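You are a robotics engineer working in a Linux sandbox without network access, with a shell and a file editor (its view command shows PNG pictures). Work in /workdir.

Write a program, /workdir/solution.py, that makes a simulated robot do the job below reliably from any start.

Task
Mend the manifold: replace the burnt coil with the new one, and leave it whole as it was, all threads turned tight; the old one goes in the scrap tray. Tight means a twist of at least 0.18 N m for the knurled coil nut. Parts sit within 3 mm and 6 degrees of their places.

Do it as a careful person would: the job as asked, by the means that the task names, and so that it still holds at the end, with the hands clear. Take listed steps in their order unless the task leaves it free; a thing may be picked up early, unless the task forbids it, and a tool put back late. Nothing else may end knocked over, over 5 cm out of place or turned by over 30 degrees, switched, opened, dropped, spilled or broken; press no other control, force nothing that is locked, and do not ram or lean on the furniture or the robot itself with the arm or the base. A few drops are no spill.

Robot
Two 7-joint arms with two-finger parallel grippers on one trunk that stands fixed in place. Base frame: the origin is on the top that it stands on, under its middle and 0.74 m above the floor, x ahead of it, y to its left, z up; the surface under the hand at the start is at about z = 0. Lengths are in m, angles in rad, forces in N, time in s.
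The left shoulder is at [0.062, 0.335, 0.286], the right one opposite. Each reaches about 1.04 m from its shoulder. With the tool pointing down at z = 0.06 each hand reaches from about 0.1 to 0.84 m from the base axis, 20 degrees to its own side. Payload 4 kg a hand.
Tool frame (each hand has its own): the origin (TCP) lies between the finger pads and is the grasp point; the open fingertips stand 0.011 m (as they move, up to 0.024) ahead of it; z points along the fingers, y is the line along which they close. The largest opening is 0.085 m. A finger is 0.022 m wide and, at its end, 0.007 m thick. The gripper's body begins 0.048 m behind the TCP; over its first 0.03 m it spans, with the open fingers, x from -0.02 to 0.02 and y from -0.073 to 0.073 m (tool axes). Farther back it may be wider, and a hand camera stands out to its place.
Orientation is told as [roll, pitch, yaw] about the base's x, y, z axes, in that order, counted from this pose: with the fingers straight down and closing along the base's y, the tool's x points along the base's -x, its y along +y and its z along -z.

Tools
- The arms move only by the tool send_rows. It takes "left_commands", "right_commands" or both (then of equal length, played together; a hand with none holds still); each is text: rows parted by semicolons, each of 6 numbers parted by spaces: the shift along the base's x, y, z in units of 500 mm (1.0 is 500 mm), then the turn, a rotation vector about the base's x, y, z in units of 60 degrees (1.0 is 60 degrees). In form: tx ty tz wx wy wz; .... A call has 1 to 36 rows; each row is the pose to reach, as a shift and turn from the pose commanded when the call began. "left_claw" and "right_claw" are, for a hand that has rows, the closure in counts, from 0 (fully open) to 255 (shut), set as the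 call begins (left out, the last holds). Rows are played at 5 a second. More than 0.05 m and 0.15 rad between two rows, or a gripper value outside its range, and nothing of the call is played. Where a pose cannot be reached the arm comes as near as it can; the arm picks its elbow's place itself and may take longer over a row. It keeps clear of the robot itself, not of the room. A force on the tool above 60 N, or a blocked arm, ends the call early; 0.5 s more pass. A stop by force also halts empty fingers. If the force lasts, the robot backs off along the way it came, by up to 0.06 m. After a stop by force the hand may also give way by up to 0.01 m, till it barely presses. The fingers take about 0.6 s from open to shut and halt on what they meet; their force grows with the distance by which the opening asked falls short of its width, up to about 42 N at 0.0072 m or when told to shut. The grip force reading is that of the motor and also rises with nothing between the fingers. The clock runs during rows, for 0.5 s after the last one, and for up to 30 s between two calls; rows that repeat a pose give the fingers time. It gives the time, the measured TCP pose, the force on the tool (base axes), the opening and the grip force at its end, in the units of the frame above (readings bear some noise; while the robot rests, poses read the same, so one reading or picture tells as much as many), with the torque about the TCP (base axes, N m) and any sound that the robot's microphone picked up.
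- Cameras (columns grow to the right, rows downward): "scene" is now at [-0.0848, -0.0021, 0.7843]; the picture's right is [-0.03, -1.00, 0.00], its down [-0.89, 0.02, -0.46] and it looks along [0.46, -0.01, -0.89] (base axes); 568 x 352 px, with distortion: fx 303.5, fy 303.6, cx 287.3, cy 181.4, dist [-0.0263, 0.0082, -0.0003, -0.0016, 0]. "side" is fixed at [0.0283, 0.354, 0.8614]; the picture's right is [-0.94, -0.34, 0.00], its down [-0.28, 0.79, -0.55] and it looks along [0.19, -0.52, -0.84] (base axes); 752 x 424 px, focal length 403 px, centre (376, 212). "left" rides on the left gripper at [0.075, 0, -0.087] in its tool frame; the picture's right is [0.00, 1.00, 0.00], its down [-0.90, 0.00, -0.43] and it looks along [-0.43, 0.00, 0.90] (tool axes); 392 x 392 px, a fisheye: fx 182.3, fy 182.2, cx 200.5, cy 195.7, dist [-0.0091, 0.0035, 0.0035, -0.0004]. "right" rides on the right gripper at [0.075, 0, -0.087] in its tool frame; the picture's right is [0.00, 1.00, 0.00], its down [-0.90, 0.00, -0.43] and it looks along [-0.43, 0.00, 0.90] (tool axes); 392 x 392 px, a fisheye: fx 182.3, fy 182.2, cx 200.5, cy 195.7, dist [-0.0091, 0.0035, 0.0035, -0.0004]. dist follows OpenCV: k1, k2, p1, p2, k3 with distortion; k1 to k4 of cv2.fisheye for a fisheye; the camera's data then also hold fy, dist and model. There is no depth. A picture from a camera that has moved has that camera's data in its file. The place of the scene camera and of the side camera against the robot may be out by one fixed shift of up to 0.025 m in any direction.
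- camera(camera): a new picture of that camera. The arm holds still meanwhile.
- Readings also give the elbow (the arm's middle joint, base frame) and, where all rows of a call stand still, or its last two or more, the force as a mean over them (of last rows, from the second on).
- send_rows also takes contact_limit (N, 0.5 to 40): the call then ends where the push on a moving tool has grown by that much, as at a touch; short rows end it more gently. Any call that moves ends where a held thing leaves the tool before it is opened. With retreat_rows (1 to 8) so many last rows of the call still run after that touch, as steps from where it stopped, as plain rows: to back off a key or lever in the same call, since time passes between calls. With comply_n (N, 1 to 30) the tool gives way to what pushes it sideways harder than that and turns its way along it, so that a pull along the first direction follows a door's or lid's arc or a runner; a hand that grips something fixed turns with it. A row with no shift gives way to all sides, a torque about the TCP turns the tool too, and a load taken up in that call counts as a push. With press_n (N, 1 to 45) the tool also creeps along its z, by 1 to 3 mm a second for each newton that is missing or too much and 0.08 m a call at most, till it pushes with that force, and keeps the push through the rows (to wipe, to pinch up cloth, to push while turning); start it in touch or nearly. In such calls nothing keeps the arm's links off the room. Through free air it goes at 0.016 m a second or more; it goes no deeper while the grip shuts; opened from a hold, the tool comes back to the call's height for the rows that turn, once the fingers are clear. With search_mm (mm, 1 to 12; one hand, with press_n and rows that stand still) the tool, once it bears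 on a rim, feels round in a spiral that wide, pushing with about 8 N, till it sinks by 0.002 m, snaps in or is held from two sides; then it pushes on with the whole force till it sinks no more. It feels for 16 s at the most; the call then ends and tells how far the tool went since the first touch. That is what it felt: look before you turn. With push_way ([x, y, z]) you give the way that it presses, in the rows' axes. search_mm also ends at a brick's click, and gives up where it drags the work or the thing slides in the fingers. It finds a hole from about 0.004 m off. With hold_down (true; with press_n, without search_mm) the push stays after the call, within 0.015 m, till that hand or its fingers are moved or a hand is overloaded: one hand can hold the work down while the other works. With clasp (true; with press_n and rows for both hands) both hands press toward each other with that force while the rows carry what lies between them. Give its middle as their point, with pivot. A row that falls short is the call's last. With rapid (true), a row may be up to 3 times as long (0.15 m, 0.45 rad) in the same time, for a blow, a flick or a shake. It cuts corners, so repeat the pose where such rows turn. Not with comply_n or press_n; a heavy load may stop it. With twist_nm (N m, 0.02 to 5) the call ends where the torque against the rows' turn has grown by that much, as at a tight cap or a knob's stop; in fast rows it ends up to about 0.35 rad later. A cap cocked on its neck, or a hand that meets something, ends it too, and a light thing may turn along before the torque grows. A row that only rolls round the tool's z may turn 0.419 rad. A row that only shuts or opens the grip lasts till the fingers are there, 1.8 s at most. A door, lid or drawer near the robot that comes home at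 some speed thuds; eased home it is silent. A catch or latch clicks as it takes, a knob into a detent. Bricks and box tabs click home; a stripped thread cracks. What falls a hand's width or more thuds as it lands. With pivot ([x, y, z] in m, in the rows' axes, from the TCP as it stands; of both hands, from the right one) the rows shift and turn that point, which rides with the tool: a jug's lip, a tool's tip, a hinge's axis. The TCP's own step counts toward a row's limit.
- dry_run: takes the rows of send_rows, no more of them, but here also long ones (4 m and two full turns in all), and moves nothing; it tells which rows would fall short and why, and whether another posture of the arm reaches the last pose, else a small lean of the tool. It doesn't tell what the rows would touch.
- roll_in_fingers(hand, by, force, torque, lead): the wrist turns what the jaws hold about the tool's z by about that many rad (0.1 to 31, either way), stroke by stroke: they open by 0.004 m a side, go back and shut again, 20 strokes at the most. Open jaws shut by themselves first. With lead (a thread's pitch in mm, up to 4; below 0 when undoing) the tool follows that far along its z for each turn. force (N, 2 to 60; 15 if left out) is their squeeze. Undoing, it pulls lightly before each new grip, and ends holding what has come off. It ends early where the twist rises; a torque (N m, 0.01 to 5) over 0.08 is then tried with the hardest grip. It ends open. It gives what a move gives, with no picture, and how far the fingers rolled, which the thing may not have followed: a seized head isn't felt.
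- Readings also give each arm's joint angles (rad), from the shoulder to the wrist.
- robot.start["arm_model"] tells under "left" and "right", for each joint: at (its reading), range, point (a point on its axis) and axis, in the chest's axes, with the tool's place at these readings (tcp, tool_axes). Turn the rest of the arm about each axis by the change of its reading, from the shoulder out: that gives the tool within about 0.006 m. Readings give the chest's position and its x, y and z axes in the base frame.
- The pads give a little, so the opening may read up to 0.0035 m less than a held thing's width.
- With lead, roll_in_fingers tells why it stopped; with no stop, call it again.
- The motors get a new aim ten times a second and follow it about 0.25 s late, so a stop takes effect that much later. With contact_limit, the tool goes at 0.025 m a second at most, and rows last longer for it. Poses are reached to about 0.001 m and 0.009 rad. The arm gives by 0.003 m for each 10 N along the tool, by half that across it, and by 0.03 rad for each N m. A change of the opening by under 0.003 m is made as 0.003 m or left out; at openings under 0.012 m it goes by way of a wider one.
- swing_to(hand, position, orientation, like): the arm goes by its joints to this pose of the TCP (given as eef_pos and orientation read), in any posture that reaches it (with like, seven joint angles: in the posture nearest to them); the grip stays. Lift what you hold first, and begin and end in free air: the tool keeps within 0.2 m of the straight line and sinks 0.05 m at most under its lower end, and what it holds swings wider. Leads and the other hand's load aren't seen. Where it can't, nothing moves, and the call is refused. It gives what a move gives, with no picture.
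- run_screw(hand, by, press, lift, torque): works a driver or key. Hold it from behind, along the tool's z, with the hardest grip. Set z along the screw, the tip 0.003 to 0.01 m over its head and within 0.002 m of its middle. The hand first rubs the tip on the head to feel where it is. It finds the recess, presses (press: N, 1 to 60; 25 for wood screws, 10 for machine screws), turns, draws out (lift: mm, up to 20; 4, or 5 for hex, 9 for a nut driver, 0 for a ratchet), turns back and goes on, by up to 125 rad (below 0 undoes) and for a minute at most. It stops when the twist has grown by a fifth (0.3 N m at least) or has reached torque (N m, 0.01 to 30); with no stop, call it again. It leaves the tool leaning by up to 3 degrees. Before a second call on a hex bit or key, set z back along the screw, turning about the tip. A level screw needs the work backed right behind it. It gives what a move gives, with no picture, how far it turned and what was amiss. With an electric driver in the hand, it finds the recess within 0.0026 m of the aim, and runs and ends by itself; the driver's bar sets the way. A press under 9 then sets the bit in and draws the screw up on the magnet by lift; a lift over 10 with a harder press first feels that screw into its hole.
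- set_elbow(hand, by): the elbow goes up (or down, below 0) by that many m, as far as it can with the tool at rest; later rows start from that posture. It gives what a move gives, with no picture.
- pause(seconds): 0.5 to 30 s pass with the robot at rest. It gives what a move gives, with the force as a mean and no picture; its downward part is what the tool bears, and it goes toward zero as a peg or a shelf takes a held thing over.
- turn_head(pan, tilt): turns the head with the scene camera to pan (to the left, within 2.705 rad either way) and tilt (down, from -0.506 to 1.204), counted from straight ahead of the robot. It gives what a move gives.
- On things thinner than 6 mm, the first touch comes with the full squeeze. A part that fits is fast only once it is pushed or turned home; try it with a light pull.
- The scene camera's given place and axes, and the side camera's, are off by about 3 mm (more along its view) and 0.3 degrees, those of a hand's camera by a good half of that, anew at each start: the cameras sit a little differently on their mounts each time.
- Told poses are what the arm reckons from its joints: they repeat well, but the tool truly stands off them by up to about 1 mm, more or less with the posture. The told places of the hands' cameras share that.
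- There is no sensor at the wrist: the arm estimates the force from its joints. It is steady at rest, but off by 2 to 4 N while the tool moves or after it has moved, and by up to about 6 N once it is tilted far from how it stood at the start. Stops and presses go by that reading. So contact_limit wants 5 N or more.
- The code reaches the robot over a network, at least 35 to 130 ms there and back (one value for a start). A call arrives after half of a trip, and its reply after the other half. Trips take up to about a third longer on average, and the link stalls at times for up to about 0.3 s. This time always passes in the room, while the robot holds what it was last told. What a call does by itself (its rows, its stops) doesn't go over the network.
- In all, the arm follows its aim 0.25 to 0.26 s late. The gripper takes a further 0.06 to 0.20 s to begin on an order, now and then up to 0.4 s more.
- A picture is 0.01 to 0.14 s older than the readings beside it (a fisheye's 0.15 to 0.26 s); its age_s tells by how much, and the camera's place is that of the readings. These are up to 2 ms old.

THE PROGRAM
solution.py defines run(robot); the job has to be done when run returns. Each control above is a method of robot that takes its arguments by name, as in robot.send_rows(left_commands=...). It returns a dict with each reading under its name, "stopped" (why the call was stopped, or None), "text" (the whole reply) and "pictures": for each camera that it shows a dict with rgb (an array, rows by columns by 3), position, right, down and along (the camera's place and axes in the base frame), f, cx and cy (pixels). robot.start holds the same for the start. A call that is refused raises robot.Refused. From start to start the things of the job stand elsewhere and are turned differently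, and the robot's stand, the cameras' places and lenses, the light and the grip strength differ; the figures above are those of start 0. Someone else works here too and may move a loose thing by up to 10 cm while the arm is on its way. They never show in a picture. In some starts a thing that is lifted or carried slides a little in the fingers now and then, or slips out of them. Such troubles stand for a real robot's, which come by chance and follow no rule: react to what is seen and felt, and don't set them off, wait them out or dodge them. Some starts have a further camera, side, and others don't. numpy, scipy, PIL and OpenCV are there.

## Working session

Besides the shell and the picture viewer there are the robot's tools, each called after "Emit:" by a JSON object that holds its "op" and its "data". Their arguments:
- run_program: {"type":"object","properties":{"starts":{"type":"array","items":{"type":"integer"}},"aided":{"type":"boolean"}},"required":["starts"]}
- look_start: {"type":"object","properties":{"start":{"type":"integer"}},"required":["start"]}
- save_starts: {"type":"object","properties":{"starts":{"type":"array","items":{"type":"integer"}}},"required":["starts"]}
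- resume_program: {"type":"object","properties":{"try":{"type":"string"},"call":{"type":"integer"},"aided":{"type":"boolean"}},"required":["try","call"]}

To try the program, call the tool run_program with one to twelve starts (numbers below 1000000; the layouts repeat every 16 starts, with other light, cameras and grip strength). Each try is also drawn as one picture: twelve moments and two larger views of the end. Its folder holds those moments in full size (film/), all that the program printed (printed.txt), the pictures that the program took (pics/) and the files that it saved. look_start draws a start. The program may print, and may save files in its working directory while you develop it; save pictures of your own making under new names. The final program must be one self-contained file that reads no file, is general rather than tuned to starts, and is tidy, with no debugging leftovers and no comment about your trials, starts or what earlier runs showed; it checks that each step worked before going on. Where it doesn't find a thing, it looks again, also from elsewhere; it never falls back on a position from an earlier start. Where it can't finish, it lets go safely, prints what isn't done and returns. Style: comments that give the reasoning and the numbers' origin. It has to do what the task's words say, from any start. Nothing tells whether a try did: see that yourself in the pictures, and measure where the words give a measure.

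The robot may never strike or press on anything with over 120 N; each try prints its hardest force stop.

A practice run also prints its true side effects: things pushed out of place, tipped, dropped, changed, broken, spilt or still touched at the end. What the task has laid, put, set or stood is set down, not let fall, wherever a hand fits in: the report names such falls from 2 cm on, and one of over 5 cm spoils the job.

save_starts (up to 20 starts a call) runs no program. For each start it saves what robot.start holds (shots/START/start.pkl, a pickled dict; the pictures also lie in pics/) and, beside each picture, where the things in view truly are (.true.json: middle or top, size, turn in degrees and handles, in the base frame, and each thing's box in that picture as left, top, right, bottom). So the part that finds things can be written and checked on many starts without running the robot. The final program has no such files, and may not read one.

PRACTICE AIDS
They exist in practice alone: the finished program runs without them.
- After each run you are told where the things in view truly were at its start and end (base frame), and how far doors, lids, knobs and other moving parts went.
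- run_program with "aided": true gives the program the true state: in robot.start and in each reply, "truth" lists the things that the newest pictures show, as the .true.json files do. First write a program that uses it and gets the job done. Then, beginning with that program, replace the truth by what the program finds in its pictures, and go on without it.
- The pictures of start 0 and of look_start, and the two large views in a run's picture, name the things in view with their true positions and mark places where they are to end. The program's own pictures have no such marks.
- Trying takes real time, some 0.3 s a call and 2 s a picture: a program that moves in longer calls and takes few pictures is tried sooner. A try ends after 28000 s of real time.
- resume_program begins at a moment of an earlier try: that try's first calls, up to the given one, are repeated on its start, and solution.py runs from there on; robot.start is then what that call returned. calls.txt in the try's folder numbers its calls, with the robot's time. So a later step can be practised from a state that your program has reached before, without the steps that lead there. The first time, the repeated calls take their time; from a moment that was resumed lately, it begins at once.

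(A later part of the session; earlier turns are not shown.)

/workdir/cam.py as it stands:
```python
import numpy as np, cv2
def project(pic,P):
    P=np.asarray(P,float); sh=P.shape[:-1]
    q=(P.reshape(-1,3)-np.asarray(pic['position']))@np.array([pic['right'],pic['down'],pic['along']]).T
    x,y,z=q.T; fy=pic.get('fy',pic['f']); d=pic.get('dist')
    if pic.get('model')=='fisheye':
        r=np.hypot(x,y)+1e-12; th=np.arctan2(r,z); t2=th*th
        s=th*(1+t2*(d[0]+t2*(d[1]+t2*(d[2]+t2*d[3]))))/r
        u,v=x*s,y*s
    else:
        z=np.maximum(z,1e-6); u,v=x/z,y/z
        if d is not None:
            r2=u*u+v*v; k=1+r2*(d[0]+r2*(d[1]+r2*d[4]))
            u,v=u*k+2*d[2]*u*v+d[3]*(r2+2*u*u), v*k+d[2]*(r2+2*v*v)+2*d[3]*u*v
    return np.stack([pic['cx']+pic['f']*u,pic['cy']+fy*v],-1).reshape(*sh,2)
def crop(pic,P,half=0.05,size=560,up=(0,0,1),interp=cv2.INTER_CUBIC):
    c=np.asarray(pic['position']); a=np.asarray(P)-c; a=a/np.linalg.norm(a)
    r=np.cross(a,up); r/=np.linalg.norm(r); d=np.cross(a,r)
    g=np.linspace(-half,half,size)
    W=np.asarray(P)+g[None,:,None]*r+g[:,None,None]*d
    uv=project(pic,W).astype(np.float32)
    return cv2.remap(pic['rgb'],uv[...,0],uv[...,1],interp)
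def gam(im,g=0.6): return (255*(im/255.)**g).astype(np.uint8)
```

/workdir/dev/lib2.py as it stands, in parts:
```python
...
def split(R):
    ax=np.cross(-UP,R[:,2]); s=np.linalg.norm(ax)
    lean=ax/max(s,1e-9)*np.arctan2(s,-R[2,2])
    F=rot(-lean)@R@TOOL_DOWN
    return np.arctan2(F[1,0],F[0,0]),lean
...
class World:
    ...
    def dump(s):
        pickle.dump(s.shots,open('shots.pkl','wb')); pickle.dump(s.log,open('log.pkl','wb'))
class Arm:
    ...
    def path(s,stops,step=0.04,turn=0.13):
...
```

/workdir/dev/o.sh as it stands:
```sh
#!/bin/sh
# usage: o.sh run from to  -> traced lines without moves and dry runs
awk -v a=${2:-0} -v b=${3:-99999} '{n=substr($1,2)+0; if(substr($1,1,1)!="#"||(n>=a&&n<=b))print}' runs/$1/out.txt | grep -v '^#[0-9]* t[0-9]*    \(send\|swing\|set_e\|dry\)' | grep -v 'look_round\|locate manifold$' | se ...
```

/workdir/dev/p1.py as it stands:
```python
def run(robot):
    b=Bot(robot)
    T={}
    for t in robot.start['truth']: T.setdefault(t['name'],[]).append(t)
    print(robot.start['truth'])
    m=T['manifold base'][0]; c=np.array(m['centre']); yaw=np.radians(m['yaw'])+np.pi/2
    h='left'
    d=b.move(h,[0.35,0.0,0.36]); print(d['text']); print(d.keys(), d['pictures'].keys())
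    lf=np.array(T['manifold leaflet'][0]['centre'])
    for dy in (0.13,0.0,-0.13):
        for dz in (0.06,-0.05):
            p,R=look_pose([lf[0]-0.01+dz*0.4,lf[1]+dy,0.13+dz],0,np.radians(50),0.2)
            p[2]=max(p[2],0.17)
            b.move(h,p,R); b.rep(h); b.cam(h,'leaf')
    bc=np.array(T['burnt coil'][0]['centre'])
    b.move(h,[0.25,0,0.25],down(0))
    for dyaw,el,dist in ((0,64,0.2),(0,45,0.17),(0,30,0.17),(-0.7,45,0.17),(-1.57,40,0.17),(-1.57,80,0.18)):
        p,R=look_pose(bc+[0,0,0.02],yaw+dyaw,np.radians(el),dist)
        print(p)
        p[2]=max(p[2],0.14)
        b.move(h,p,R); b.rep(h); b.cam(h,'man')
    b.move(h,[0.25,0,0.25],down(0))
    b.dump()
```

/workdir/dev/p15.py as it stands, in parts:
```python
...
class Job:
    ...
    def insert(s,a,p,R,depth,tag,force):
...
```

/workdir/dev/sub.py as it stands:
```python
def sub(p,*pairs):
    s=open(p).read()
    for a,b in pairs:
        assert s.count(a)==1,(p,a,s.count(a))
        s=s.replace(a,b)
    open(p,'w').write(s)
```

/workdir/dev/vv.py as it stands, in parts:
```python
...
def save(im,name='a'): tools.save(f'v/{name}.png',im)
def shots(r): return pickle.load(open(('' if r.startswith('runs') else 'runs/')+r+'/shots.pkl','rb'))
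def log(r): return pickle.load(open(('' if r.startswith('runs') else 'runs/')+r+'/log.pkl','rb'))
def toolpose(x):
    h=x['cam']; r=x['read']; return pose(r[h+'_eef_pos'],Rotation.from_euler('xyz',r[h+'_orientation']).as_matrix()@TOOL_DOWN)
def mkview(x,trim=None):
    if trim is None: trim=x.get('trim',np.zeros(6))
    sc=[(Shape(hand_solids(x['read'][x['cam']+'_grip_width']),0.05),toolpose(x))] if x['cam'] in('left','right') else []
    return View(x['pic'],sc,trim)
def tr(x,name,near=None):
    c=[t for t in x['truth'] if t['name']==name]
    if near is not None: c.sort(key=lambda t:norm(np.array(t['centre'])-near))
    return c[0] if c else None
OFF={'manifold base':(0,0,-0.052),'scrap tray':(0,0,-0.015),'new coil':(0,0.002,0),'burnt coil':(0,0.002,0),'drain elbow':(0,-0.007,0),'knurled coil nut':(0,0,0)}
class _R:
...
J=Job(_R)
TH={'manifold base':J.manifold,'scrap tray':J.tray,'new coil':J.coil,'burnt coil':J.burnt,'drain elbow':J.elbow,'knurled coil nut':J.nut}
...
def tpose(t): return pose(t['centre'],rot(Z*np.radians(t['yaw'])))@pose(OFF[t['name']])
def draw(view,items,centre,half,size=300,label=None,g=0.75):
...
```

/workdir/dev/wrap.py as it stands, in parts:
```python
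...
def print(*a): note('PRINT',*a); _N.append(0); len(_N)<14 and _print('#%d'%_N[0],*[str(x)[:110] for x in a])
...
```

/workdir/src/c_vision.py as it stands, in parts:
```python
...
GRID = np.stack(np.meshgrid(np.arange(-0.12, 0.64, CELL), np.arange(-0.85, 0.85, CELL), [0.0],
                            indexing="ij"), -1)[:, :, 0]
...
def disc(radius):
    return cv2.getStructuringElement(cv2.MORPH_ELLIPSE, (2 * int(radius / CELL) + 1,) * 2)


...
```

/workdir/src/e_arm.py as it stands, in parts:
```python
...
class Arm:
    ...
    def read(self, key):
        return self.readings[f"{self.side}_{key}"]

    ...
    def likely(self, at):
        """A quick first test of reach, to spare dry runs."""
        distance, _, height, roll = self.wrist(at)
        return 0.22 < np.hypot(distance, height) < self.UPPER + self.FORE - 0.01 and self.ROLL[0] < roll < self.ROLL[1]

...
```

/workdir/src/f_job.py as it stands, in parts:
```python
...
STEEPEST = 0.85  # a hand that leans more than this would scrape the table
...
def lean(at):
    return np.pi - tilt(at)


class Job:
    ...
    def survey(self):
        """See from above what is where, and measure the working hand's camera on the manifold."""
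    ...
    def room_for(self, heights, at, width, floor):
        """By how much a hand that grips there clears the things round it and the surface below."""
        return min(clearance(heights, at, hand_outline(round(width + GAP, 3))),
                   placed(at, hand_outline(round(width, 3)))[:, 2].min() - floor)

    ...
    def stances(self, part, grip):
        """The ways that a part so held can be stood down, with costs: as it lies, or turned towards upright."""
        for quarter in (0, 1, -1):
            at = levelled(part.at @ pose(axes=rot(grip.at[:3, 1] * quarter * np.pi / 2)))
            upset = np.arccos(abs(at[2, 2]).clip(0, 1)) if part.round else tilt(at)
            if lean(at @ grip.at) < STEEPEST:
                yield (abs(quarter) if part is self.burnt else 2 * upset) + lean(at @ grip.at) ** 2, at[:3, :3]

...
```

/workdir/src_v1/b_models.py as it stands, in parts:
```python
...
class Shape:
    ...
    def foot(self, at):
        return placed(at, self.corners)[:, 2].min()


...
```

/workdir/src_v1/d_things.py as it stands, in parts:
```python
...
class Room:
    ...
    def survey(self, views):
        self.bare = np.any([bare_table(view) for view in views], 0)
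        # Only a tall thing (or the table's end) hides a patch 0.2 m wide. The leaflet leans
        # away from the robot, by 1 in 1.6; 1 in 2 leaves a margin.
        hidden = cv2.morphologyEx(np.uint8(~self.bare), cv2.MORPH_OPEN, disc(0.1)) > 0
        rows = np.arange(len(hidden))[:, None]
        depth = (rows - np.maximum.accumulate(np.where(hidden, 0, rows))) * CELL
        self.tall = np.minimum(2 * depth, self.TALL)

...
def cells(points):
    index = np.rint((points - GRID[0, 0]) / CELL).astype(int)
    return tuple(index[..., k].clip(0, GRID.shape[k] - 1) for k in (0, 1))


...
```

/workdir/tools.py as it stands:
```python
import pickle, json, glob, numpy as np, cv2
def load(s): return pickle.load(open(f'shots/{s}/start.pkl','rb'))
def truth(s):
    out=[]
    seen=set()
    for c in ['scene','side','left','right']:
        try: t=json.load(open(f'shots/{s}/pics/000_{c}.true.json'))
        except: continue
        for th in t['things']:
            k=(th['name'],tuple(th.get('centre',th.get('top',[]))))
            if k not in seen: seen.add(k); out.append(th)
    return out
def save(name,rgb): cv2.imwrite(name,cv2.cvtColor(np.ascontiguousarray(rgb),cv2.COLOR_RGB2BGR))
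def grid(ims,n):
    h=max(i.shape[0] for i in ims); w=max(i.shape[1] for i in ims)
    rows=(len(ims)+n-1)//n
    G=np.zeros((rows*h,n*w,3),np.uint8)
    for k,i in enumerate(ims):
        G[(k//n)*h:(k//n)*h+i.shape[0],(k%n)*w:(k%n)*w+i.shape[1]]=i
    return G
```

```bash
cd /workdir && sh dev/o.sh 023_start1 0 200 200 | head -90; ls runs/023_start1 runs/023_start1/film
```

```text
#0 t0 survey
#11 t30 sightings -> manifold <[166.5 83.2 -0.9] yaw -108.0>1548 0.55 <[167.4 82.9 0.7] yaw 73.1>886 0.30 cpu 0.9
#11 t30 sightings -> scrap tray <[ 201.7 -158.9 -2. ] yaw 77.5>1633 0.75 cpu 0.5
#11 t30 sightings -> new coil <[236.1 335.6 19.5] yaw -49.3>230 0.49 <[ 393.9 -235.7 17. ] yaw -88.8 tilt 90.0>112 0.24 <[406.7 -56.4 16.6] yaw 89.0>100 0.18 cpu 12.7
#11 t30 locate manifold 4 [0. 0. 0. 0. 0. 0.]
#26 t83 recognise -> manifold shots<6 <[162.8 81.7 0. ] yaw -109.6> s 7559 0.58 ERR [-1.2 -1.3 0. ] true yaw -109 tilt 0 cpu 1.3
#26 t83 survey -> worker right trim [1.6 1.8 1.4] [ 0.21 -0.02 -0.03] cpu 16.8
#26 t83 locate elbow
#32 t93 recognise -> manifold shots<8 <[163.9 83.3 0. ] yaw -109.4> s 4447 0.68 ERR [-0.1 0.3 0. ] true yaw -109 tilt 0 cpu 0.7
#32 t93 recognise -> elbow shots<8 <[178. 123.4 103.3] yaw -109.7> s 344 0.72 ERR [-0.4 1. 0.3] true yaw -109 tilt 0 cpu 0.1
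#32 t93 shift elbow right
#32 t93 pick right elbow grip<[-0. 0. 17.] yaw 90.0 tilt 180.0>16
#36 t99 confirm elbow [0.4 0.5 0.9] s 173 0.69
#39 t104 put right <[288. 34. 9.9] yaw -109.7>
#44 t114 locate nut
#51 t124 recognise -> manifold shots<11 <[164.1 83.5 0. ] yaw -109.5> s 4731 0.72 ERR [0.1 0.5 0. ] true yaw -109 tilt 0 cpu 0.6
#51 t124 recognise -> nut shots<11 <[178.1 123.5 82.9] yaw -115.7> s 490 0.91 ERR [ 0.1 0.5 -1.1] true yaw -109 tilt 0 cpu 0.1
#51 t124 shift nut right
#51 t124 pick right nut grip<[ 0. 0. 20.1] yaw -135.0 tilt 180.0>26
#55 t129 confirm nut [-0.2 1.2 1.7] s 291 0.89
#63 t139 PROBE [([0.178, 0.123, 0.084], -109.0)] [([0.178, 0.123, 0.083], -118.0)] twist 0.15
#68 t145 PROBE [([0.178, 0.123, 0.084], -109.0)] [([0.178, 0.123, 0.083], -126.0)] twist 0.29
#69 t146 unscrew right
#102 t250 put right <[364. 242. 6.1] yaw -64.5>
#107 t260 locate burnt coil
#114 t271 recognise -> manifold shots<17 <[163.8 83.4 0. ] yaw -109.3> s 4728 0.69 ERR [-0.2 -0.6 0. ] true yaw -109 tilt 0 cpu 0.8
#114 t271 recognise -> burnt coil shots<17 <[177.8 123.5 58.7] yaw -109.5> s 763 0.59 ERR [-0. 0.2 -1.3] true yaw -109 tilt 0 cpu 0.3
#114 t271 shift burnt coil right [9]
#114 t271 pick right burnt coil grip<[-0. 0. 18.9] yaw 90.0 tilt 180.0>33
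#118 t278 confirm burnt coil [-1.1 1.1 0.5] s 369 0.49
#121 t286 put right <[ 201.7 -158.9 19.5] yaw -109.5>
#124 t290 confirm scrap tray [-5.1 0.3 1.5] s 2464 0.63
#126 t297 PRINT Setback: out of reach
#126 t297 recover
#127 t298 put right <[272. -34. 17.5] yaw -109.4>
#132 t307 locate burnt coil
#140 t320 recognise -> burnt coil shots<21 <[271.5 -32.3 17.5] yaw -109.5> s 989 0.54 ERR [-0.4 0.3 -0.5] true yaw -109 tilt 0 cpu 0.3
#140 t320 shift burnt coil right [9]
#140 t320 pick right burnt coil grip<[ 0. 0. 18.9] yaw -90.0 tilt 180.0>33
#144 t326 confirm burnt coil [-0. 0.3 1.1] s 691 0.68
#148 t332 in_hand -> <[-0.8 0.5 16.8] yaw -90.2 tilt 180.0> planned <[-0.5 0. 18.8] yaw -90.0 tilt 180.0> cpu 0.0
#149 t333 put right <[ 211.2 -161.9 19.5] yaw -109.5>
#150 t335 PRINT Setback: the held thing left the tool
#150 t335 recover
#150 t335 PRINT The burnt coil has slipped out of the fingers.
#151 t336 locate burnt coil
#159 t348 sightings -> burnt coil <[240.8 -75.2 17. ] yaw -131.9 tilt 90.0>392 0.57 <[ 173.2 -111.7 15.8] yaw 162.0 tilt 90.0>135 0.20 <[ 53. -16.7 18.4] yaw -157.2 tilt 90.0>109 0.16 cpu 7.5
#165 t365 recognise -> burnt coil shots<27 <[240.9 -77.5 16.5] yaw 17.0 tilt 90.0> s 1042 0.62 ERR [ 0.7 0.9 -0.5] true yaw 118 tilt 90 cpu 16.5
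#165 t365 shift burnt coil right [9]
#165 t365 PRINT Setback: no hand can get at the burnt coil
#165 t365 recover
#167 t384 locate burnt coil
#173 t393 recognise -> burnt coil shots<29 <[240.8 -77.4 16.5] yaw 15.3 tilt 90.0> s 1060 0.62 ERR [ 0.6 1. -0.5] true yaw 118 tilt 90 cpu 0.3
#173 t393 shift burnt coil right [9]
#173 t393 PRINT Setback: no hand can get at the burnt coil
#173 t393 recover
#175 t396 locate burnt coil
#181 t404 recognise -> burnt coil shots<31 <[240.9 -77.5 16.5] yaw 27.6 tilt 90.0> s 1093 0.64 ERR [ 0.7 0.9 -0.5] true yaw 118 tilt 90 cpu 0.4
#181 t404 shift burnt coil right [9]
#181 t404 PRINT Setback: no hand can get at the burnt coil
#181 t404 recover
#183 t407 locate burnt coil
#189 t415 recognise -> burnt coil shots<33 <[240.8 -77.4 16.5] yaw 45.8 tilt 90.0> s 1061 0.62 ERR [ 0.6 1.1 -0.5] true yaw 118 tilt 90 cpu 0.4
#189 t415 shift burnt coil right [9]
#189 t415 PRINT Setback: no hand can get at the burnt coil
#189 t415 recover
#191 t418 locate burnt coil
#197 t427 recognise -> burnt coil shots<35 <[241. -77.6 16.5] yaw 25.1 tilt 90.0> s 1071 0.63 ERR [ 0.7 0.8 -0.5] true yaw 118 tilt 90 cpu 0.4
#197 t427 shift burnt coil right [9]
#197 t427 PRINT Setback: no hand can get at the burnt coil
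#197 t427 recover
#199 t430 locate burnt coil
runs/023_start1:
calls.txt
film
film.png
log.pkl
out.txt
pics
printed.txt
shots.pkl
solution.py

runs/023_start1/film:
00_0s.png
01_60s.png
02_92s.png
03_132s.png
04_197s.png
05_278s.png
06_356s.png
07_499s.png
08_703s.png
09_915s.png
10_1015s.png
11_1174s.png
```

```bash
cd /workdir && cat > dev/t1.py <<'E'
exec(open('dev/vv.py').read())
import sys
run=sys.argv[1]
S=shots(run); L=log(run)
J.room.survey([mkview(x) for x in S[:2]])
last={}
for e in L:
    if e['call']=='recognise' and e['result'] is not None: last[e['name']]=e['result']
for k,v in last.items(): BY[k].at=v; print(k,v[:3,3].round(3))
T=tr(S[-1],'scrap tray'); J.tray.at=tpose(T); print(T)
arm=J.arms[1]; arm.aim=toolpose(S[-1]); part=J.burnt
heights=J.room.heights(0.004,part,clutter=False)
print(part.at.round(2))
for grip in part.grips:
    at=part.at@grip.at
    if lean(at)<STEEPEST and abs(at[2,1])<0.5:
        print(round(grip.width,3),round(lean(at),2),arm.likely(at),round(J.room_for(heights,at,grip.width,part.shape.foot(part.at)),4),[round(c,2) for c,_ in J.stances(part,grip)])
views=[mkview(x) for x in S[-2:]]
save(np.hstack([draw(v,[(part.shape,part.at),(J.tray.shape,J.tray.at)],part.at[:3,3],0.09,400) for v in views]))
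E
python3 dev/t1.py 023_start1
```

```text
manifold [0.164 0.084 0.   ]
elbow [0.178 0.124 0.103]
nut [0.178 0.124 0.083]
burnt coil [ 0.241 -0.078  0.017]
new coil [0.178 0.124 0.06 ]
{'name': 'scrap tray', 'centre': [0.196, -0.17, 0.015], 'size': [0.13, 0.11, 0.03], 'yaw': -107.0, 'tilt': 0, 'foot_top_z': [0.0, 0.03]}
[[ 0.    0.63  0.78  0.24]
 [ 0.    0.78 -0.63 -0.08]
 [-1.    0.   -0.    0.02]
 [ 0.    0.    0.    1.  ]]
0.038 0.79 True -0.0859 [np.float64(0.62), np.float64(1.62)]
0.038 0.52 True -0.0351 [np.float64(0.27)]
0.038 0.26 True -0.0186 [np.float64(0.07)]
0.038 0.0 True -0.0158 [np.float64(0.0)]
0.038 0.26 True -0.0186 [np.float64(0.07)]
0.038 0.52 True -0.021 [np.float64(0.27)]
0.038 0.79 True -0.0229 [np.float64(0.62), np.float64(1.62)]
0.038 0.79 True -0.0859 [np.float64(0.62), np.float64(1.62)]
0.038 0.52 True -0.021 [np.float64(0.27)]
0.038 0.26 True -0.0186 [np.float64(0.07)]
0.038 0.0 True -0.0158 [np.float64(0.0)]
0.038 0.26 True -0.0186 [np.float64(0.07)]
0.038 0.52 True -0.021 [np.float64(0.27)]
0.038 0.79 True -0.0249 [np.float64(0.62), np.float64(1.62)]
0.035 0.79 True 0.0052 [np.float64(0.62), np.float64(1.62)]
0.035 0.52 True 0.0067 [np.float64(0.27)]
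0.035 0.26 True 0.0088 [np.float64(0.07)]
0.035 0.0 True 0.0115 [np.float64(0.0)]
0.035 0.26 True 0.0047 [np.float64(0.07)]
0.035 0.52 False -0.0108 [np.float64(0.27)]
0.035 0.79 False -0.0146 [np.float64(0.62), np.float64(1.62)]
0.035 0.79 False 0.0052 [np.float64(0.62), np.float64(1.62)]
0.035 0.52 False 0.0067 [np.float64(0.27)]
0.035 0.26 False 0.0088 [np.float64(0.07)]
0.035 0.0 False 0.0115 [np.float64(0.0)]
0.035 0.26 False 0.0047 [np.float64(0.07)]
0.035 0.52 False -0.0108 [np.float64(0.27)]
0.035 0.79 False -0.0201 [np.float64(0.62), np.float64(1.62)]
```

View /workdir/v/a.png

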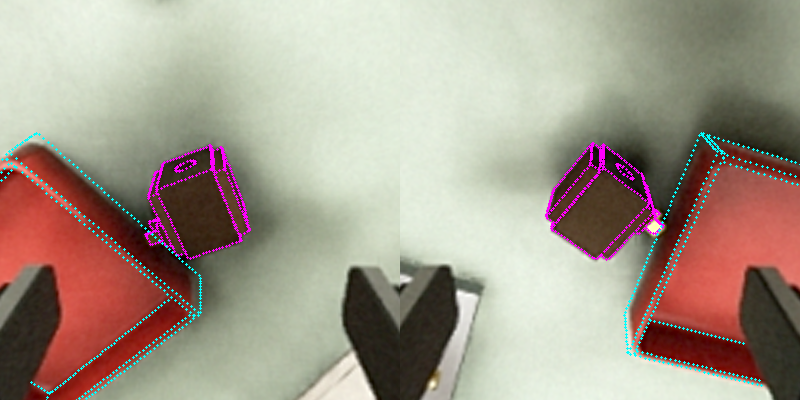

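```bash
cd /workdir && cat > dev/t2.py <<'E'
exec(open('dev/vv.py').read())
import sys
for run in sys.argv[2:]:
    S=shots(run); prev=None
    for x in S:
        T=tr(x,sys.argv[1])
        if T and (T['centre'],T['yaw'])!=prev: prev=(T['centre'],T['yaw']); print(run,x['tag'],x['n'],prev,T['tilt'])
E
python3 dev/t2.py 'scrap tray' 023_start1 023_start11; python3 dev/t1.py 023_start11;  sh dev/o.sh 023_start11 100 200 200 | head -30
```

```text
023_start1 0 8 ([0.198, -0.159, 0.015], -101.0) 0
023_start1 23 156 ([0.196, -0.17, 0.015], -107.0) 0
023_start11 1 11 ([0.134, -0.179, 0.015], -79.0) 0
023_start11 21 146 ([0.131, -0.179, 0.015], -78.0) 0
manifold [0.187 0.022 0.   ]
elbow [0.206 0.06  0.104]
nut [0.205 0.06  0.083]
burnt coil [ 0.209 -0.17   0.017]
new coil [0.205 0.061 0.059]
{'name': 'scrap tray', 'centre': [0.131, -0.179, 0.015], 'size': [0.13, 0.11, 0.03], 'yaw': -78.0, 'tilt': 0, 'foot_top_z': [0.0, 0.03]}
[[-0.   -0.2  -0.98  0.21]
 [ 0.   -0.98  0.2  -0.17]
 [-1.   -0.    0.    0.02]
 [ 0.    0.    0.    1.  ]]
0.038 0.79 True -0.01 [np.float64(0.62), np.float64(1.62)]
0.038 0.52 True -0.0118 [np.float64(0.27)]
0.038 0.26 True -0.0138 [np.float64(0.07)]
0.038 0.0 True -0.0158 [np.float64(0.0)]
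0.038 0.26 False -0.0186 [np.float64(0.07)]
0.038 0.52 False -0.0475 [np.float64(0.27)]
0.038 0.79 True -0.1504 [np.float64(0.62), np.float64(1.62)]
0.038 0.79 True -0.01 [np.float64(0.62), np.float64(1.62)]
0.038 0.52 True -0.0118 [np.float64(0.27)]
0.038 0.26 True -0.0138 [np.float64(0.07)]
0.038 0.0 True -0.0158 [np.float64(0.0)]
0.038 0.26 False -0.0186 [np.float64(0.07)]
0.038 0.52 False -0.0475 [np.float64(0.27)]
0.038 0.79 True -0.1504 [np.float64(0.62), np.float64(1.62)]
0.035 0.79 False -0.1014 [np.float64(0.62), np.float64(1.62)]
0.035 0.52 False -0.0212 [np.float64(0.27)]
0.035 0.26 False -0.0188 [np.float64(0.07)]
0.035 0.0 True -0.0161 [np.float64(0.0)]
0.035 0.26 False -0.0188 [np.float64(0.07)]
0.035 0.52 False -0.0212 [np.float64(0.27)]
0.035 0.79 False -0.0231 [np.float64(0.62), np.float64(1.62)]
0.035 0.79 False -0.1014 [np.float64(0.62), np.float64(1.62)]
0.035 0.52 False -0.0212 [np.float64(0.27)]
0.035 0.26 False -0.0188 [np.float64(0.07)]
0.035 0.0 True -0.0161 [np.float64(0.0)]
0.035 0.26 True -0.0188 [np.float64(0.07)]
0.035 0.52 True -0.0212 [np.float64(0.27)]
0.035 0.79 True -0.0231 [np.float64(0.62), np.float64(1.62)]
#102 t250 put right <[ 284. -166. 6.1] yaw -24.9>
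#107 t260 locate burnt coil
#114 t271 recognise -> manifold shots<17 <[186.5 21.6 0. ] yaw -115.9> s 4135 0.63 ERR [-0.5 0.6 -0. ] true yaw -116 tilt 0 cpu 0.7
#114 t271 recognise -> burnt coil shots<17 <[204.9 59.9 59.6] yaw -115.9> s 672 0.54 ERR [-0.9 0.7 -0.4] true yaw -116 tilt 0 cpu 0.3
#114 t271 shift burnt coil left [9]
#114 t271 pick right burnt coil grip<[-0. 0. 18.9] yaw 90.0 tilt 180.0>33
#118 t279 confirm burnt coil [-0.3 1. -0. ] s 371 0.52
#121 t287 put right <[ 260. -106. 17.5] yaw -115.9>
#126 t296 locate burnt coil
#133 t306 recognise -> burnt coil shots<20 <[ 259.4 -105.4 17.5] yaw -115.5> s 793 0.45 ERR [-0.4 1.4 -0.5] true yaw -116 tilt 0 cpu 0.5
#133 t306 shift burnt coil left [9]
#133 t306 pick right burnt coil grip<[-4.7 -2. 17.7] yaw -180.0 tilt 165.0>38
#137 t312 confirm burnt coil [ 0.1 -0.2 1.1] s 575 0.61
#140 t318 put right <[ 135.6 -179. 18.2] yaw -115.5>
#141 t320 PRINT Setback: the held thing left the tool
#141 t320 recover
#141 t320 PRINT The burnt coil has slipped out of the fingers.
#142 t321 locate burnt coil
#149 t333 sightings -> burnt coil <[ 210.8 -169. 14.8] yaw -108.8 tilt 90.0>319 0.47 cpu 8.6
#155 t352 recognise -> burnt coil shots<25 <[ 209.3 -170.1 16.5] yaw 140.7 tilt 90.0> s 830 0.52 ERR [-0.3 0.9 -0.5] true yaw -91 tilt 90 cpu 17.4
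#155 t352 shift burnt coil left [9]
#155 t352 PRINT Setback: no hand can get at the burnt coil
#155 t352 recover
#157 t372 locate burnt coil
#164 t383 recognise -> burnt coil shots<27 <[ 209.3 -170.2 16.5] yaw 154.9 tilt 90.0> s 820 0.53 ERR [-0.3 0.8 -0.5] true yaw -91 tilt 90 cpu 0.4
#164 t383 shift burnt coil left [9]
#164 t383 PRINT Setback: no hand can get at the burnt coil
#164 t383 recover
#166 t386 locate burnt coil
#172 t396 recognise -> burnt coil shots<29 <[ 209.3 -170.3 16.5] yaw 143.6 tilt 90.0> s 819 0.52 ERR [-0.3 0.7 -0.5] true yaw -91 tilt 90 cpu 0.3
```

View /workdir/v/a.png

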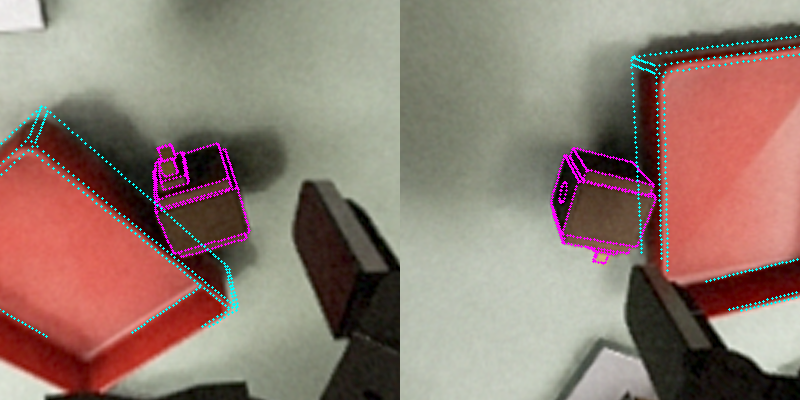

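```bash
cd /workdir && sh dev/o.sh 023_start9 0 260 200 | sed -n '1,8p;28,70p'; grep -n 'dry' runs/023_start9/out.txt | awk -F'dry' '{print $2}' | sed 's/row [0-9]*/row N/; s/[0-9.]* m/X m/g; s/[0-9.]* rad/X rad/' | cut -c1-150 | sort | uniq -c | sort -rn | head
```

```text
#0 t0 survey
#11 t28 sightings -> manifold <[ 217.5 -353.4 0. ] yaw -78.2>1241 0.50 <[ 220.7 -352.9 2.4] yaw 103.6>768 0.29 cpu 1.9
#11 t28 sightings -> scrap tray <[ 9.710e+01 -5.679e+02 5.000e-01] yaw 57.1>731 0.72 cpu 0.4
#11 t28 sightings -> new coil <[233.9 67.9 16.6] yaw 179.8 tilt 90.0>139 0.30 <[186.7 68.2 16.6] yaw -89.9 tilt 90.0>119 0.23 <[ 58.6 -245.2 18. ] yaw 110.8>99 0.44 cpu 10.8
#11 t28 locate manifold 4 [0. 0. 0. 0. 0. 0.]
#24 t62 recognise -> manifold shots<6 <[ 218. -353.2 0. ] yaw -80.0> s 8771 0.72 ERR [ 0. -1.2 0. ] true yaw -80 tilt 0 cpu 1.2
#24 t62 survey -> worker left trim [0.3 0.8 1.2] [0.18 0.07 0.05] cpu 15.7
#24 t62 locate elbow
#126 t274 shift burnt coil right [9]
#126 t274 pick left burnt coil grip<[-0. 0. 18.9] yaw 90.0 tilt 180.0>33
#130 t280 confirm burnt coil [-0.8 0.9 0.2] s 343 0.46
#133 t288 put left <[ 248. -102. 17.5] yaw -79.8>
#138 t297 locate burnt coil
#145 t307 recognise -> burnt coil shots<20 <[ 248. -101.7 17.5] yaw -80.0> s 936 0.51 ERR [-0.9 1. -0.5] true yaw -80 tilt 0 cpu 0.4
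#145 t307 shift burnt coil right [9]
#148 t325 pick right burnt coil grip<[ 0. 0. 18.9] yaw 90.0 tilt 180.0>33
#152 t331 confirm burnt coil [ 1.3 0.1 -0.5] s 511 0.57
#156 t337 in_hand -> <[ 2.3 -1.7 16.7] yaw 91.1 tilt 180.0> planned <[ 0.1 -0. 19. ] yaw 90.0 tilt 180.0> cpu 0.0
#157 t338 put right <[ 97.1 -567.9 22. ] yaw -80.0>
#160 t347 confirm scrap tray [ 1.2 4.7 -3.2] s 2492 0.60
#164 t354 locate burnt coil
#171 t366 recognise -> burnt coil shots<25 <[ 98.3 -562.2 17.5] yaw -79.4> s 602 0.37 ERR [-0.6 1.5 -4.5] true yaw -80 tilt 0 cpu 18.1
#171 t366 recognise -> scrap tray shots<25 <[ 96.6 -564.6 0. ] yaw 55.7> s 5266 0.62 ERR [-0.4 0.4 -0. ] true yaw -125 tilt 0 cpu 0.5
#180 t410 recognise -> manifold shots<27 <[ 217.8 -352.2 0. ] yaw -79.8> s 5297 0.69 ERR [-0.2 -0.2 -0. ] true yaw -80 tilt 0 cpu 0.8
#180 t410 locate new coil
#186 t422 recognise -> new coil shots<29 None cpu 16.0
#186 t422 PRINT The new coil isn't at [0.23 0.07].
#192 t446 sightings -> new coil <[265. 57.4 17.8] yaw 90.7 tilt 90.0>91 0.44 <[171.6 57.8 17.3] yaw 91.4 tilt 90.0>62 0.28 <[ 90. -570.6 16.2] yaw 92.2>45 0.29 cpu 13.5
#198 t470 recognise -> new coil shots<33 None cpu 17.5
#198 t470 PRINT The new coil isn't at [0.26 0.06].
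#204 t497 recognise -> new coil shots<35 None cpu 16.3
#204 t497 PRINT The new coil isn't at [0.17 0.06].
#214 t546 recognise -> new coil shots<37 None cpu 11.9
#214 t546 PRINT The new coil isn't at [ 0.09 -0.57].
#223 t582 sightings -> new coil <[ 54.4 -248.1 17.4] yaw 109.7>269 0.47 <[235.5 225. 16.6] yaw 91.8 tilt 90.0>236 0.39 <[246.7 100.6 16.6] yaw 176.7 tilt 90.0>158 0.21 cpu 13.7
#230 t614 recognise -> new coil shots<41 <[ 60.8 -239. 21.7] yaw 105.1 tilt 18.1> s 608 0.58 ERR [-1.3 0.6 -0.3] true yaw 106 tilt 18 cpu 12.8
#230 t614 mount new coil
#230 t614 shift new coil left
#230 t614 PRINT Setback: no hand can get at the new coil
#230 t614 recover
#230 t614 locate new coil
#237 t644 recognise -> new coil shots<43 <[ 62.4 -238.9 21.7] yaw 104.3 tilt 18.1> s 486 0.42 ERR [ 0.3 0.6 -0.3] true yaw 106 tilt 18 cpu 0.4
#237 t644 mount new coil
#237 t644 shift new coil left
#237 t644 PRINT Setback: no hand can get at the new coil
#237 t644 recover
#237 t644 locate new coil
#243 t658 recognise -> new coil shots<45 <[ 62.1 -238.6 21.7] yaw 105.6 tilt 18.1> s 661 0.57 ERR [-0. 1. -0.3] true yaw 106 tilt 18 cpu 0.4
#243 t658 mount new coil
#243 t658 shift new coil left
#243 t658 PRINT Setback: no hand can get at the new coil
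     50  left hand would fall short: row N, 9, 10, 11, 12, 13, 14, 15, 16, 17, 18, 19, 20, 21, 22, 23, 24, 25, 26, 27, 28, 29, 30, 31, 32, 33, 34, 35, 36 (row
     20  left hand would fall short: row N, 8, 9, 10, 11, 12, 13, 14, 15, 16, 17, 18, 19, 20, 21, 22, 23, 24, 25, 26, 27, 28, 29, 30, 31, 32, 33, 34, 35, 36 (
     11  left hand would fall short: row N, 4, 5, 6, 7, 8, 9, 10, 11, 12, 13, 14, 15, 16, 17, 18, 19, 20 (row 3: the arm wouldX meet the other arm; short by 0
     11  left hand would fall short: row N, 4, 5, 6, 7, 8, 9, 10, 11, 12, 13, 14 (row 3: the arm wouldX meet the robot's body; short by X m and X rad; n
     10  left hand would fall short: row N, 9, 10, 11, 12, 13, 14, 15, 16, 17, 18, 19, 20, 21, 22, 23, 24, 25, 26, 27 (row 8: the arm wouldX meet the robot's 
     10  left hand would fall short: row N, 8, 9, 10, 11, 12, 13, 14, 15, 16, 17, 18, 19, 20, 21, 22, 23, 24, 25, 26, 27, 28, 29, 30, 31, 32, 33, 34, 35 (row 
     10  left hand would fall short: row N, 8, 9, 10, 11, 12, 13, 14, 15, 16, 17, 18, 19, 20, 21, 22, 23, 24, 25, 26, 27 (row 7: the arm wouldX meet the other
     10  left hand would fall short: row N, 8, 9, 10, 11, 12, 13, 14, 15, 16, 17, 18 (row 7: the arm wouldX meet the other arm; short by X m and X rad; 
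     10  left hand would fall short: row N, 8, 9, 10, 11, 12, 13, 14, 15 (row 7: the arm wouldX meet the other arm; short by X m and X rad; no clear pos
     10  left hand would fall short: row N, 6, 7, 8, 9, 10, 11, 12, 13, 14, 15, 16, 17, 18, 19, 20, 21, 22, 23, 24, 25, 26, 27, 28, 29, 30, 31, 32, 33, 34, 35
```

View /workdir/runs/023_start9/film/11_1500s.png

```text
The path /workdir/runs/023_start9/film/11_1500s.png does not exist. Please provide a valid path.
```

```bash
cd /workdir && ls runs/023_start9/film; ls shots shots/9 shots/9/pics
```

```text
00_0s.png
01_44s.png
02_72s.png
03_107s.png
04_136s.png
05_182s.png
06_230s.png
07_288s.png
08_364s.png
09_516s.png
10_644s.png
11_778s.png
shots:
0
1
10
100
101
102
103
104
105
106
107
108
109
11
12
13
14
15
16
17
18
19
2
20
25
3
32
4
41
48
5
57
6
7
8
9

shots/9:
pics
start.pkl

shots/9/pics:
000_left.json
000_left.png
000_left.true.json
000_right.json
000_right.png
000_right.true.json
000_scene.json
000_scene.png
000_scene.true.json
000_side.json
000_side.png
000_side.true.json
```

```bash
cd /workdir && cat > dev/t3.py <<'E'
exec(open('dev/vv.py').read())
import json
from PIL import Image
S=shots('023_start9')
ims=[np.array(Image.open('shots/9/pics/000_side.png').convert('RGB'))]
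x=S[42]; v=mkview(x)
row=[S[k]['pic']['rgb'] for k in (40,42)]
top=ims[0]; w=top.shape[1]
bot=cv2.resize(np.hstack(row),(w,w//2))
save(np.vstack([top,bot]))
for t in json.load(open('shots/9/pics/000_side.true.json')): print(t['name'],t['centre'],t['size'],t['yaw'],t['tilt'])
E
python3 dev/t3.py; grep '^#230 ' runs/023_start9/out.txt | cut -c1-60,100-220 | head -30
```

```text
#230 t614 recognise -> new coil shots<41 <[  60.8 -239.    2R [-1.3  0.6 -0.3] true yaw 106 tilt 18 cpu 12.8
#230 t614 mount new coil
#230 t614 shift new coil left
#230 t614 PRINT Setback: no hand can get at the new coil
#230 t614 recover
#230 t614 locate new coil
#230 t614 look_round left [ 0.061 -0.239  0.022] 2
#230 t614    dry left hand would fall short: row 8, 9, 10, 1rm would meet the other arm; short by 0.029 m and 0.052 rad; no clea
#230 t614    dry left hand would fall short: row 7, 8, 9, 10e arm would meet the other arm; short by 0.021 m and 0.035 rad; no c
#230 t614    dry left hand would fall short: row 7, 8, 9, 10: the arm would meet the other arm; short by 0.037 m and 0.0 rad; no
#230 t614    dry left hand would fall short: row 12, 13, 14, the other arm; short by 0.007 m and 0.0 rad; no clear posture reach
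#230 t614    dry left hand would fall short: row 8, 9, 10, 1row 8: the arm would meet the other arm; short by 0.007 m and 0.052 
#230 t614    dry left hand would fall short: row 12, 13, 14,w 12: the arm would meet the other arm; short by 0.015 m and 0.122 r
#230 t614    dry left hand would fall short: row 8, 9, 10, 121 (row 8: the arm would meet the other arm; short by 0.008 m and 0.
#230 t614    dry left hand would fall short: row 21, 22, 23,m would meet the other arm; short by 0.016 m and 0.052 rad; another Traceback (most recent call last):
  File "/workdir/dev/t3.py", line 11, in <module>
    for t in json.load(open('shots/9/pics/000_side.true.json')): print(t['name'],t['centre'],t['size'],t['yaw'],t['tilt'])
                                                                       ~^^^^^^^^
TypeError: string indices must be integers, not 'str'
```

View /workdir/v/a.png

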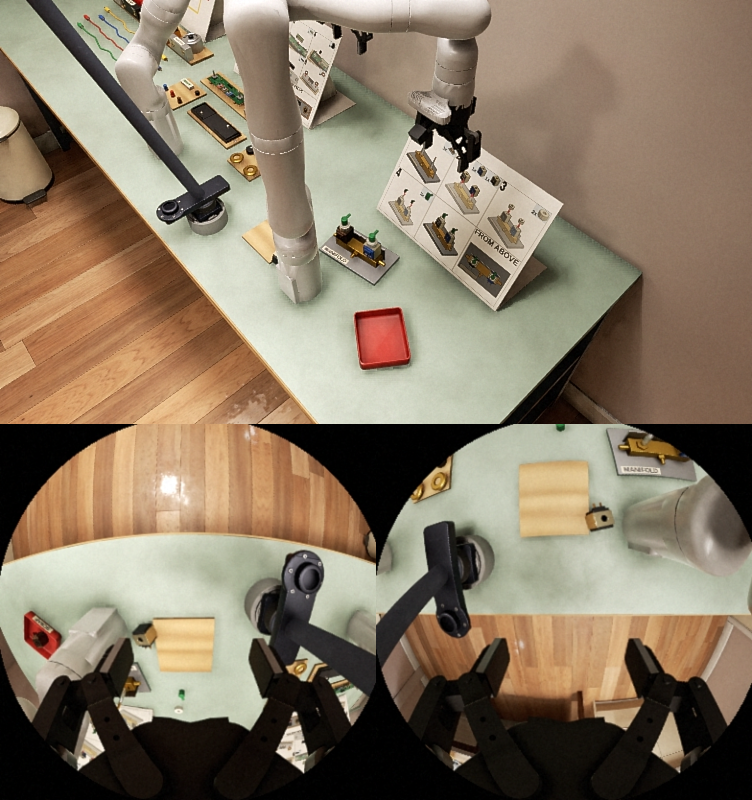

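```bash
cd /workdir && cat > dev/t1.py <<'E'
exec(open('dev/vv.py').read())
import sys
run=sys.argv[1]
S=shots(run); L=log(run)
J.room.survey([mkview(x) for x in S[:2]])
last={}
for e in L:
    if e['call']=='recognise' and e['result'] is not None: last[e['name']]=e['result']
for k,v in last.items(): BY[k].at=v; print(k,v[:3,3].round(3))
arm=J.arms[0]; arm.aim=toolpose(S[-1]); part=BY[sys.argv[2]]
heights=J.room.heights(0.004,part,clutter=False)
print(part.at.round(2))
for grip in part.grips:
    at=part.at@grip.at
    if lean(at)<STEEPEST and abs(at[2,1])<0.5:
        print(round(grip.width,3),round(lean(at),2),arm.likely(at),round(J.room_for(heights,at,grip.width,part.shape.foot(part.at)),4),[round(float(c),2) for c,_ in J.stances(part,grip)])
im=np.uint8(np.clip(J.room.heights(0.004)/0.28,0,1)**0.5*255)[::-1,::-1]
save(cv2.resize(np.dstack([im]*3),None,fx=2,fy=2,interpolation=cv2.INTER_NEAREST))
E
python3 dev/t1.py 023_start9 'new coil'
```

```text
manifold [ 0.218 -0.352  0.   ]
elbow [ 0.211 -0.31   0.104]
nut [ 0.211 -0.31   0.083]
burnt coil [ 0.098 -0.562  0.018]
scrap tray [ 0.097 -0.565  0.   ]
new coil [ 0.062 -0.239  0.022]
[[-0.25 -0.96  0.09  0.06]
 [ 0.92 -0.27 -0.3  -0.24]
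 [ 0.31  0.01  0.95  0.02]
 [ 0.    0.    0.    1.  ]]
0.033 0.32 True -0.2684 [0.0]
0.033 0.41 True -0.2559 [0.07]
0.033 0.61 True -0.2582 [0.27]
0.033 0.84 True -0.2599 [0.62, 3.76]
0.033 0.83 False -0.2616 [0.62, 3.76]
0.033 0.6 True -0.2581 [0.27]
0.033 0.4 True -0.2674 [0.07]
0.033 0.32 True -0.2684 [0.0]
0.033 0.41 True -0.2559 [0.07]
0.033 0.61 True -0.2582 [0.27]
0.033 0.84 True -0.2599 [0.62, 3.76]
0.033 0.83 False -0.2616 [0.62, 3.76]
0.033 0.6 True -0.2581 [0.27]
0.033 0.4 True -0.2674 [0.07]
0.038 0.32 True -0.2638 [0.0]
0.038 0.05 True -0.2611 [0.07]
0.038 0.21 True -0.2627 [0.27]
0.038 0.47 True -0.2652 [0.62, 3.76]
0.038 0.73 True -0.2672 [3.42]
0.038 0.84 False -0.2679 [0.27]
0.038 0.58 False -0.2661 [0.07]
0.038 0.32 False -0.2638 [0.0]
0.038 0.05 False -0.2611 [0.07]
0.038 0.21 False -0.2627 [0.27]
0.038 0.47 False -0.2652 [0.62, 3.76]
0.038 0.73 True -0.2672 [3.42]
0.038 0.84 False -0.2679 [0.27]
0.038 0.58 False -0.2661 [0.07]
```

View /workdir/v/a.png

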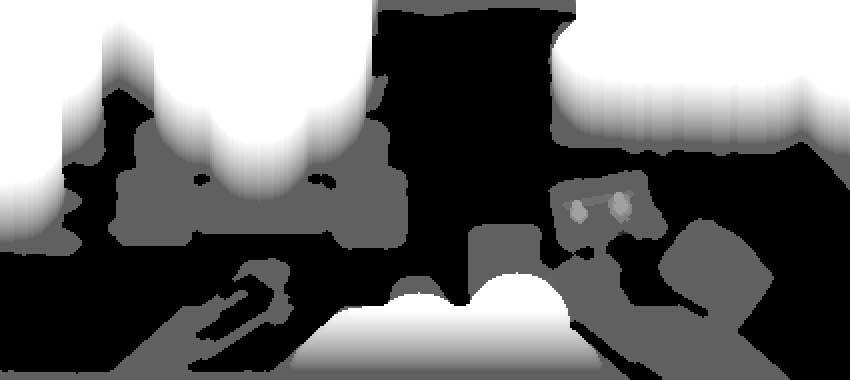

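```bash
cd /workdir && cat > dev/t4.py <<'E'
exec(open('dev/vv.py').read())
import json
R={}
for d in sorted(glob.glob('runs/02[0-3]_start*')):
    n=int(d.split('start')[1])
    if os.path.exists(d+'/shots.pkl'): R[n%16]=d
print(R)
out={}
for lay in range(16):
    if lay not in R: continue
    S=shots(R[lay]); T={}
    for x in S:
        for t in x['truth'] or []:
            T.setdefault((t['name'],round(t['centre'][0],2),round(t['centre'][1],2)) if t['name'] not in TH else t['name'],t)
    out[lay]=(S[:2],list(T.values()))
    print(lay,[(t['name'][:14],t['centre'][:2],t['foot_top_z'][1]) for t in T.values() if t.get('foot_top_z',[0,0])[1]>0.045 and t['name'] not in TH and -0.2<t['centre'][0]<0.6 and t['foot_top_z'][0]<0.02])
pickle.dump(out,open('dev/surveys.pkl','wb'))
E
python3 dev/t4.py | cut -c1-420
```

```text
{1: 'runs/023_start1', 11: 'runs/023_start11', 13: 'runs/023_start13', 15: 'runs/023_start31', 6: 'runs/023_start6', 8: 'runs/022_start8', 10: 'runs/022_start10', 2: 'runs/023_start2', 3: 'runs/021_start3', 0: 'runs/022_start0', 12: 'runs/023_start12', 4: 'runs/022_start4', 5: 'runs/022_start5', 7: 'runs/022_start7', 14: 'runs/023_start14', 9: 'runs/023_start9'}Traceback (most recent call last):
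  File "/workdir/dev/t4.py", line 14, in <module>
    T.setdefault((t['name'],round(t['centre'][0],2),round(t['centre'][1],2)) if t['name'] not in TH else t['name'],t)
                                  ~^^^^^^^^^^
KeyError: 'centre'
```

```bash
cd /workdir && sed -i "s/for t in x\['truth'\] or \[\]:/for t in [t for t in x['truth'] or [] if 'centre' in t]:/; s/^print(R)//" dev/t4.py && python3 dev/t4.py | cut -c1-330
```

```text
0 [('manifold leafl', [0.493, -0.056], 0.265)]
1 [('manifold leafl', [0.466, -0.061], 0.265)]
2 [('manifold leafl', [0.486, -0.419], 0.265)]
3 [('manifold leafl', [0.487, 0.054], 0.265)]
4 [('manifold leafl', [0.501, 0.1], 0.265)]
5 [('manifold leafl', [0.465, -0.038], 0.265)]
6 [('manifold leafl', [0.493, -0.006], 0.265)]
7 [('manifold leafl', [0.492, -0.263], 0.265)]
8 [('manifold leafl', [0.442, -0.054], 0.265)]
9 [('manifold leafl', [0.443, -0.481], 0.265)]
10 [('manifold leafl', [0.441, -0.037], 0.265)]
11 [('manifold leafl', [0.454, 0.113], 0.265)]
12 [('manifold leafl', [0.441, -0.484], 0.265)]
13 [('manifold leafl', [0.47, 0.033], 0.265)]
14 [('manifold leafl', [0.455, -0.333], 0.265)]
15 [('manifold leafl', [0.426, 0.051], 0.265)]
```

```bash
cd /workdir && python3 - <<'E'
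import sys; sys.path.insert(0,'dev')
from sub import sub
sub('src/d_things.py',("""        # Only a tall thing (or the table's end) hides a patch 0.2 m wide. The leaflet leans
        # away from the robot, by 1 in 1.6; 1 in 2 leaves a margin.
        hidden = cv2.morphologyEx(np.uint8(~self.bare), cv2.MORPH_OPEN, disc(0.1)) > 0
""","""        # Ahead of the robot's own columns, only a tall thing (or the table's end) hides a patch 0.2 m
        # wide. The leaflet leans away from the robot, by 1 in 1.6; 1 in 2 leaves a margin.
        hidden = cv2.morphologyEx(np.uint8(~self.bare & (GRID[..., 0] > 0.12)), cv2.MORPH_OPEN, disc(0.1)) > 0
"""))
E
cat > dev/t5.py <<'E'
exec(open('dev/vv.py').read())
D=pickle.load(open('dev/surveys.pkl','rb')); ims=[]
for lay,(S,T) in D.items():
    J.room.survey([mkview(x) for x in S])
    h=J.room.heights(0.001); im=np.dstack([np.uint8(np.clip(h/0.28,0,1)**0.5*255)]*3)
    for t in T:
        if t['name'] in ('manifold base','scrap tray','new coil','manifold leaflet'):
            i,j=cells(np.array(t['centre'])); cv2.circle(im,(int(j),int(i)),3,{'manifold base':(0,255,0),'scrap tray':(255,0,0),'new coil':(0,128,255)}.get(t['name'],(255,0,255)),-1)
    im=im[::-1,::-1].copy(); cv2.putText(im,str(lay),(200,185),0,0.6,(255,255,0),2); ims.append(cv2.resize(im,None,fx=0.8,fy=0.8,interpolation=cv2.INTER_AREA))
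save(np.vstack([np.hstack(ims[k:k+4]) for k in range(0,16,4)]))
E
python3 dev/t5.py
```

```text
(no output)
```

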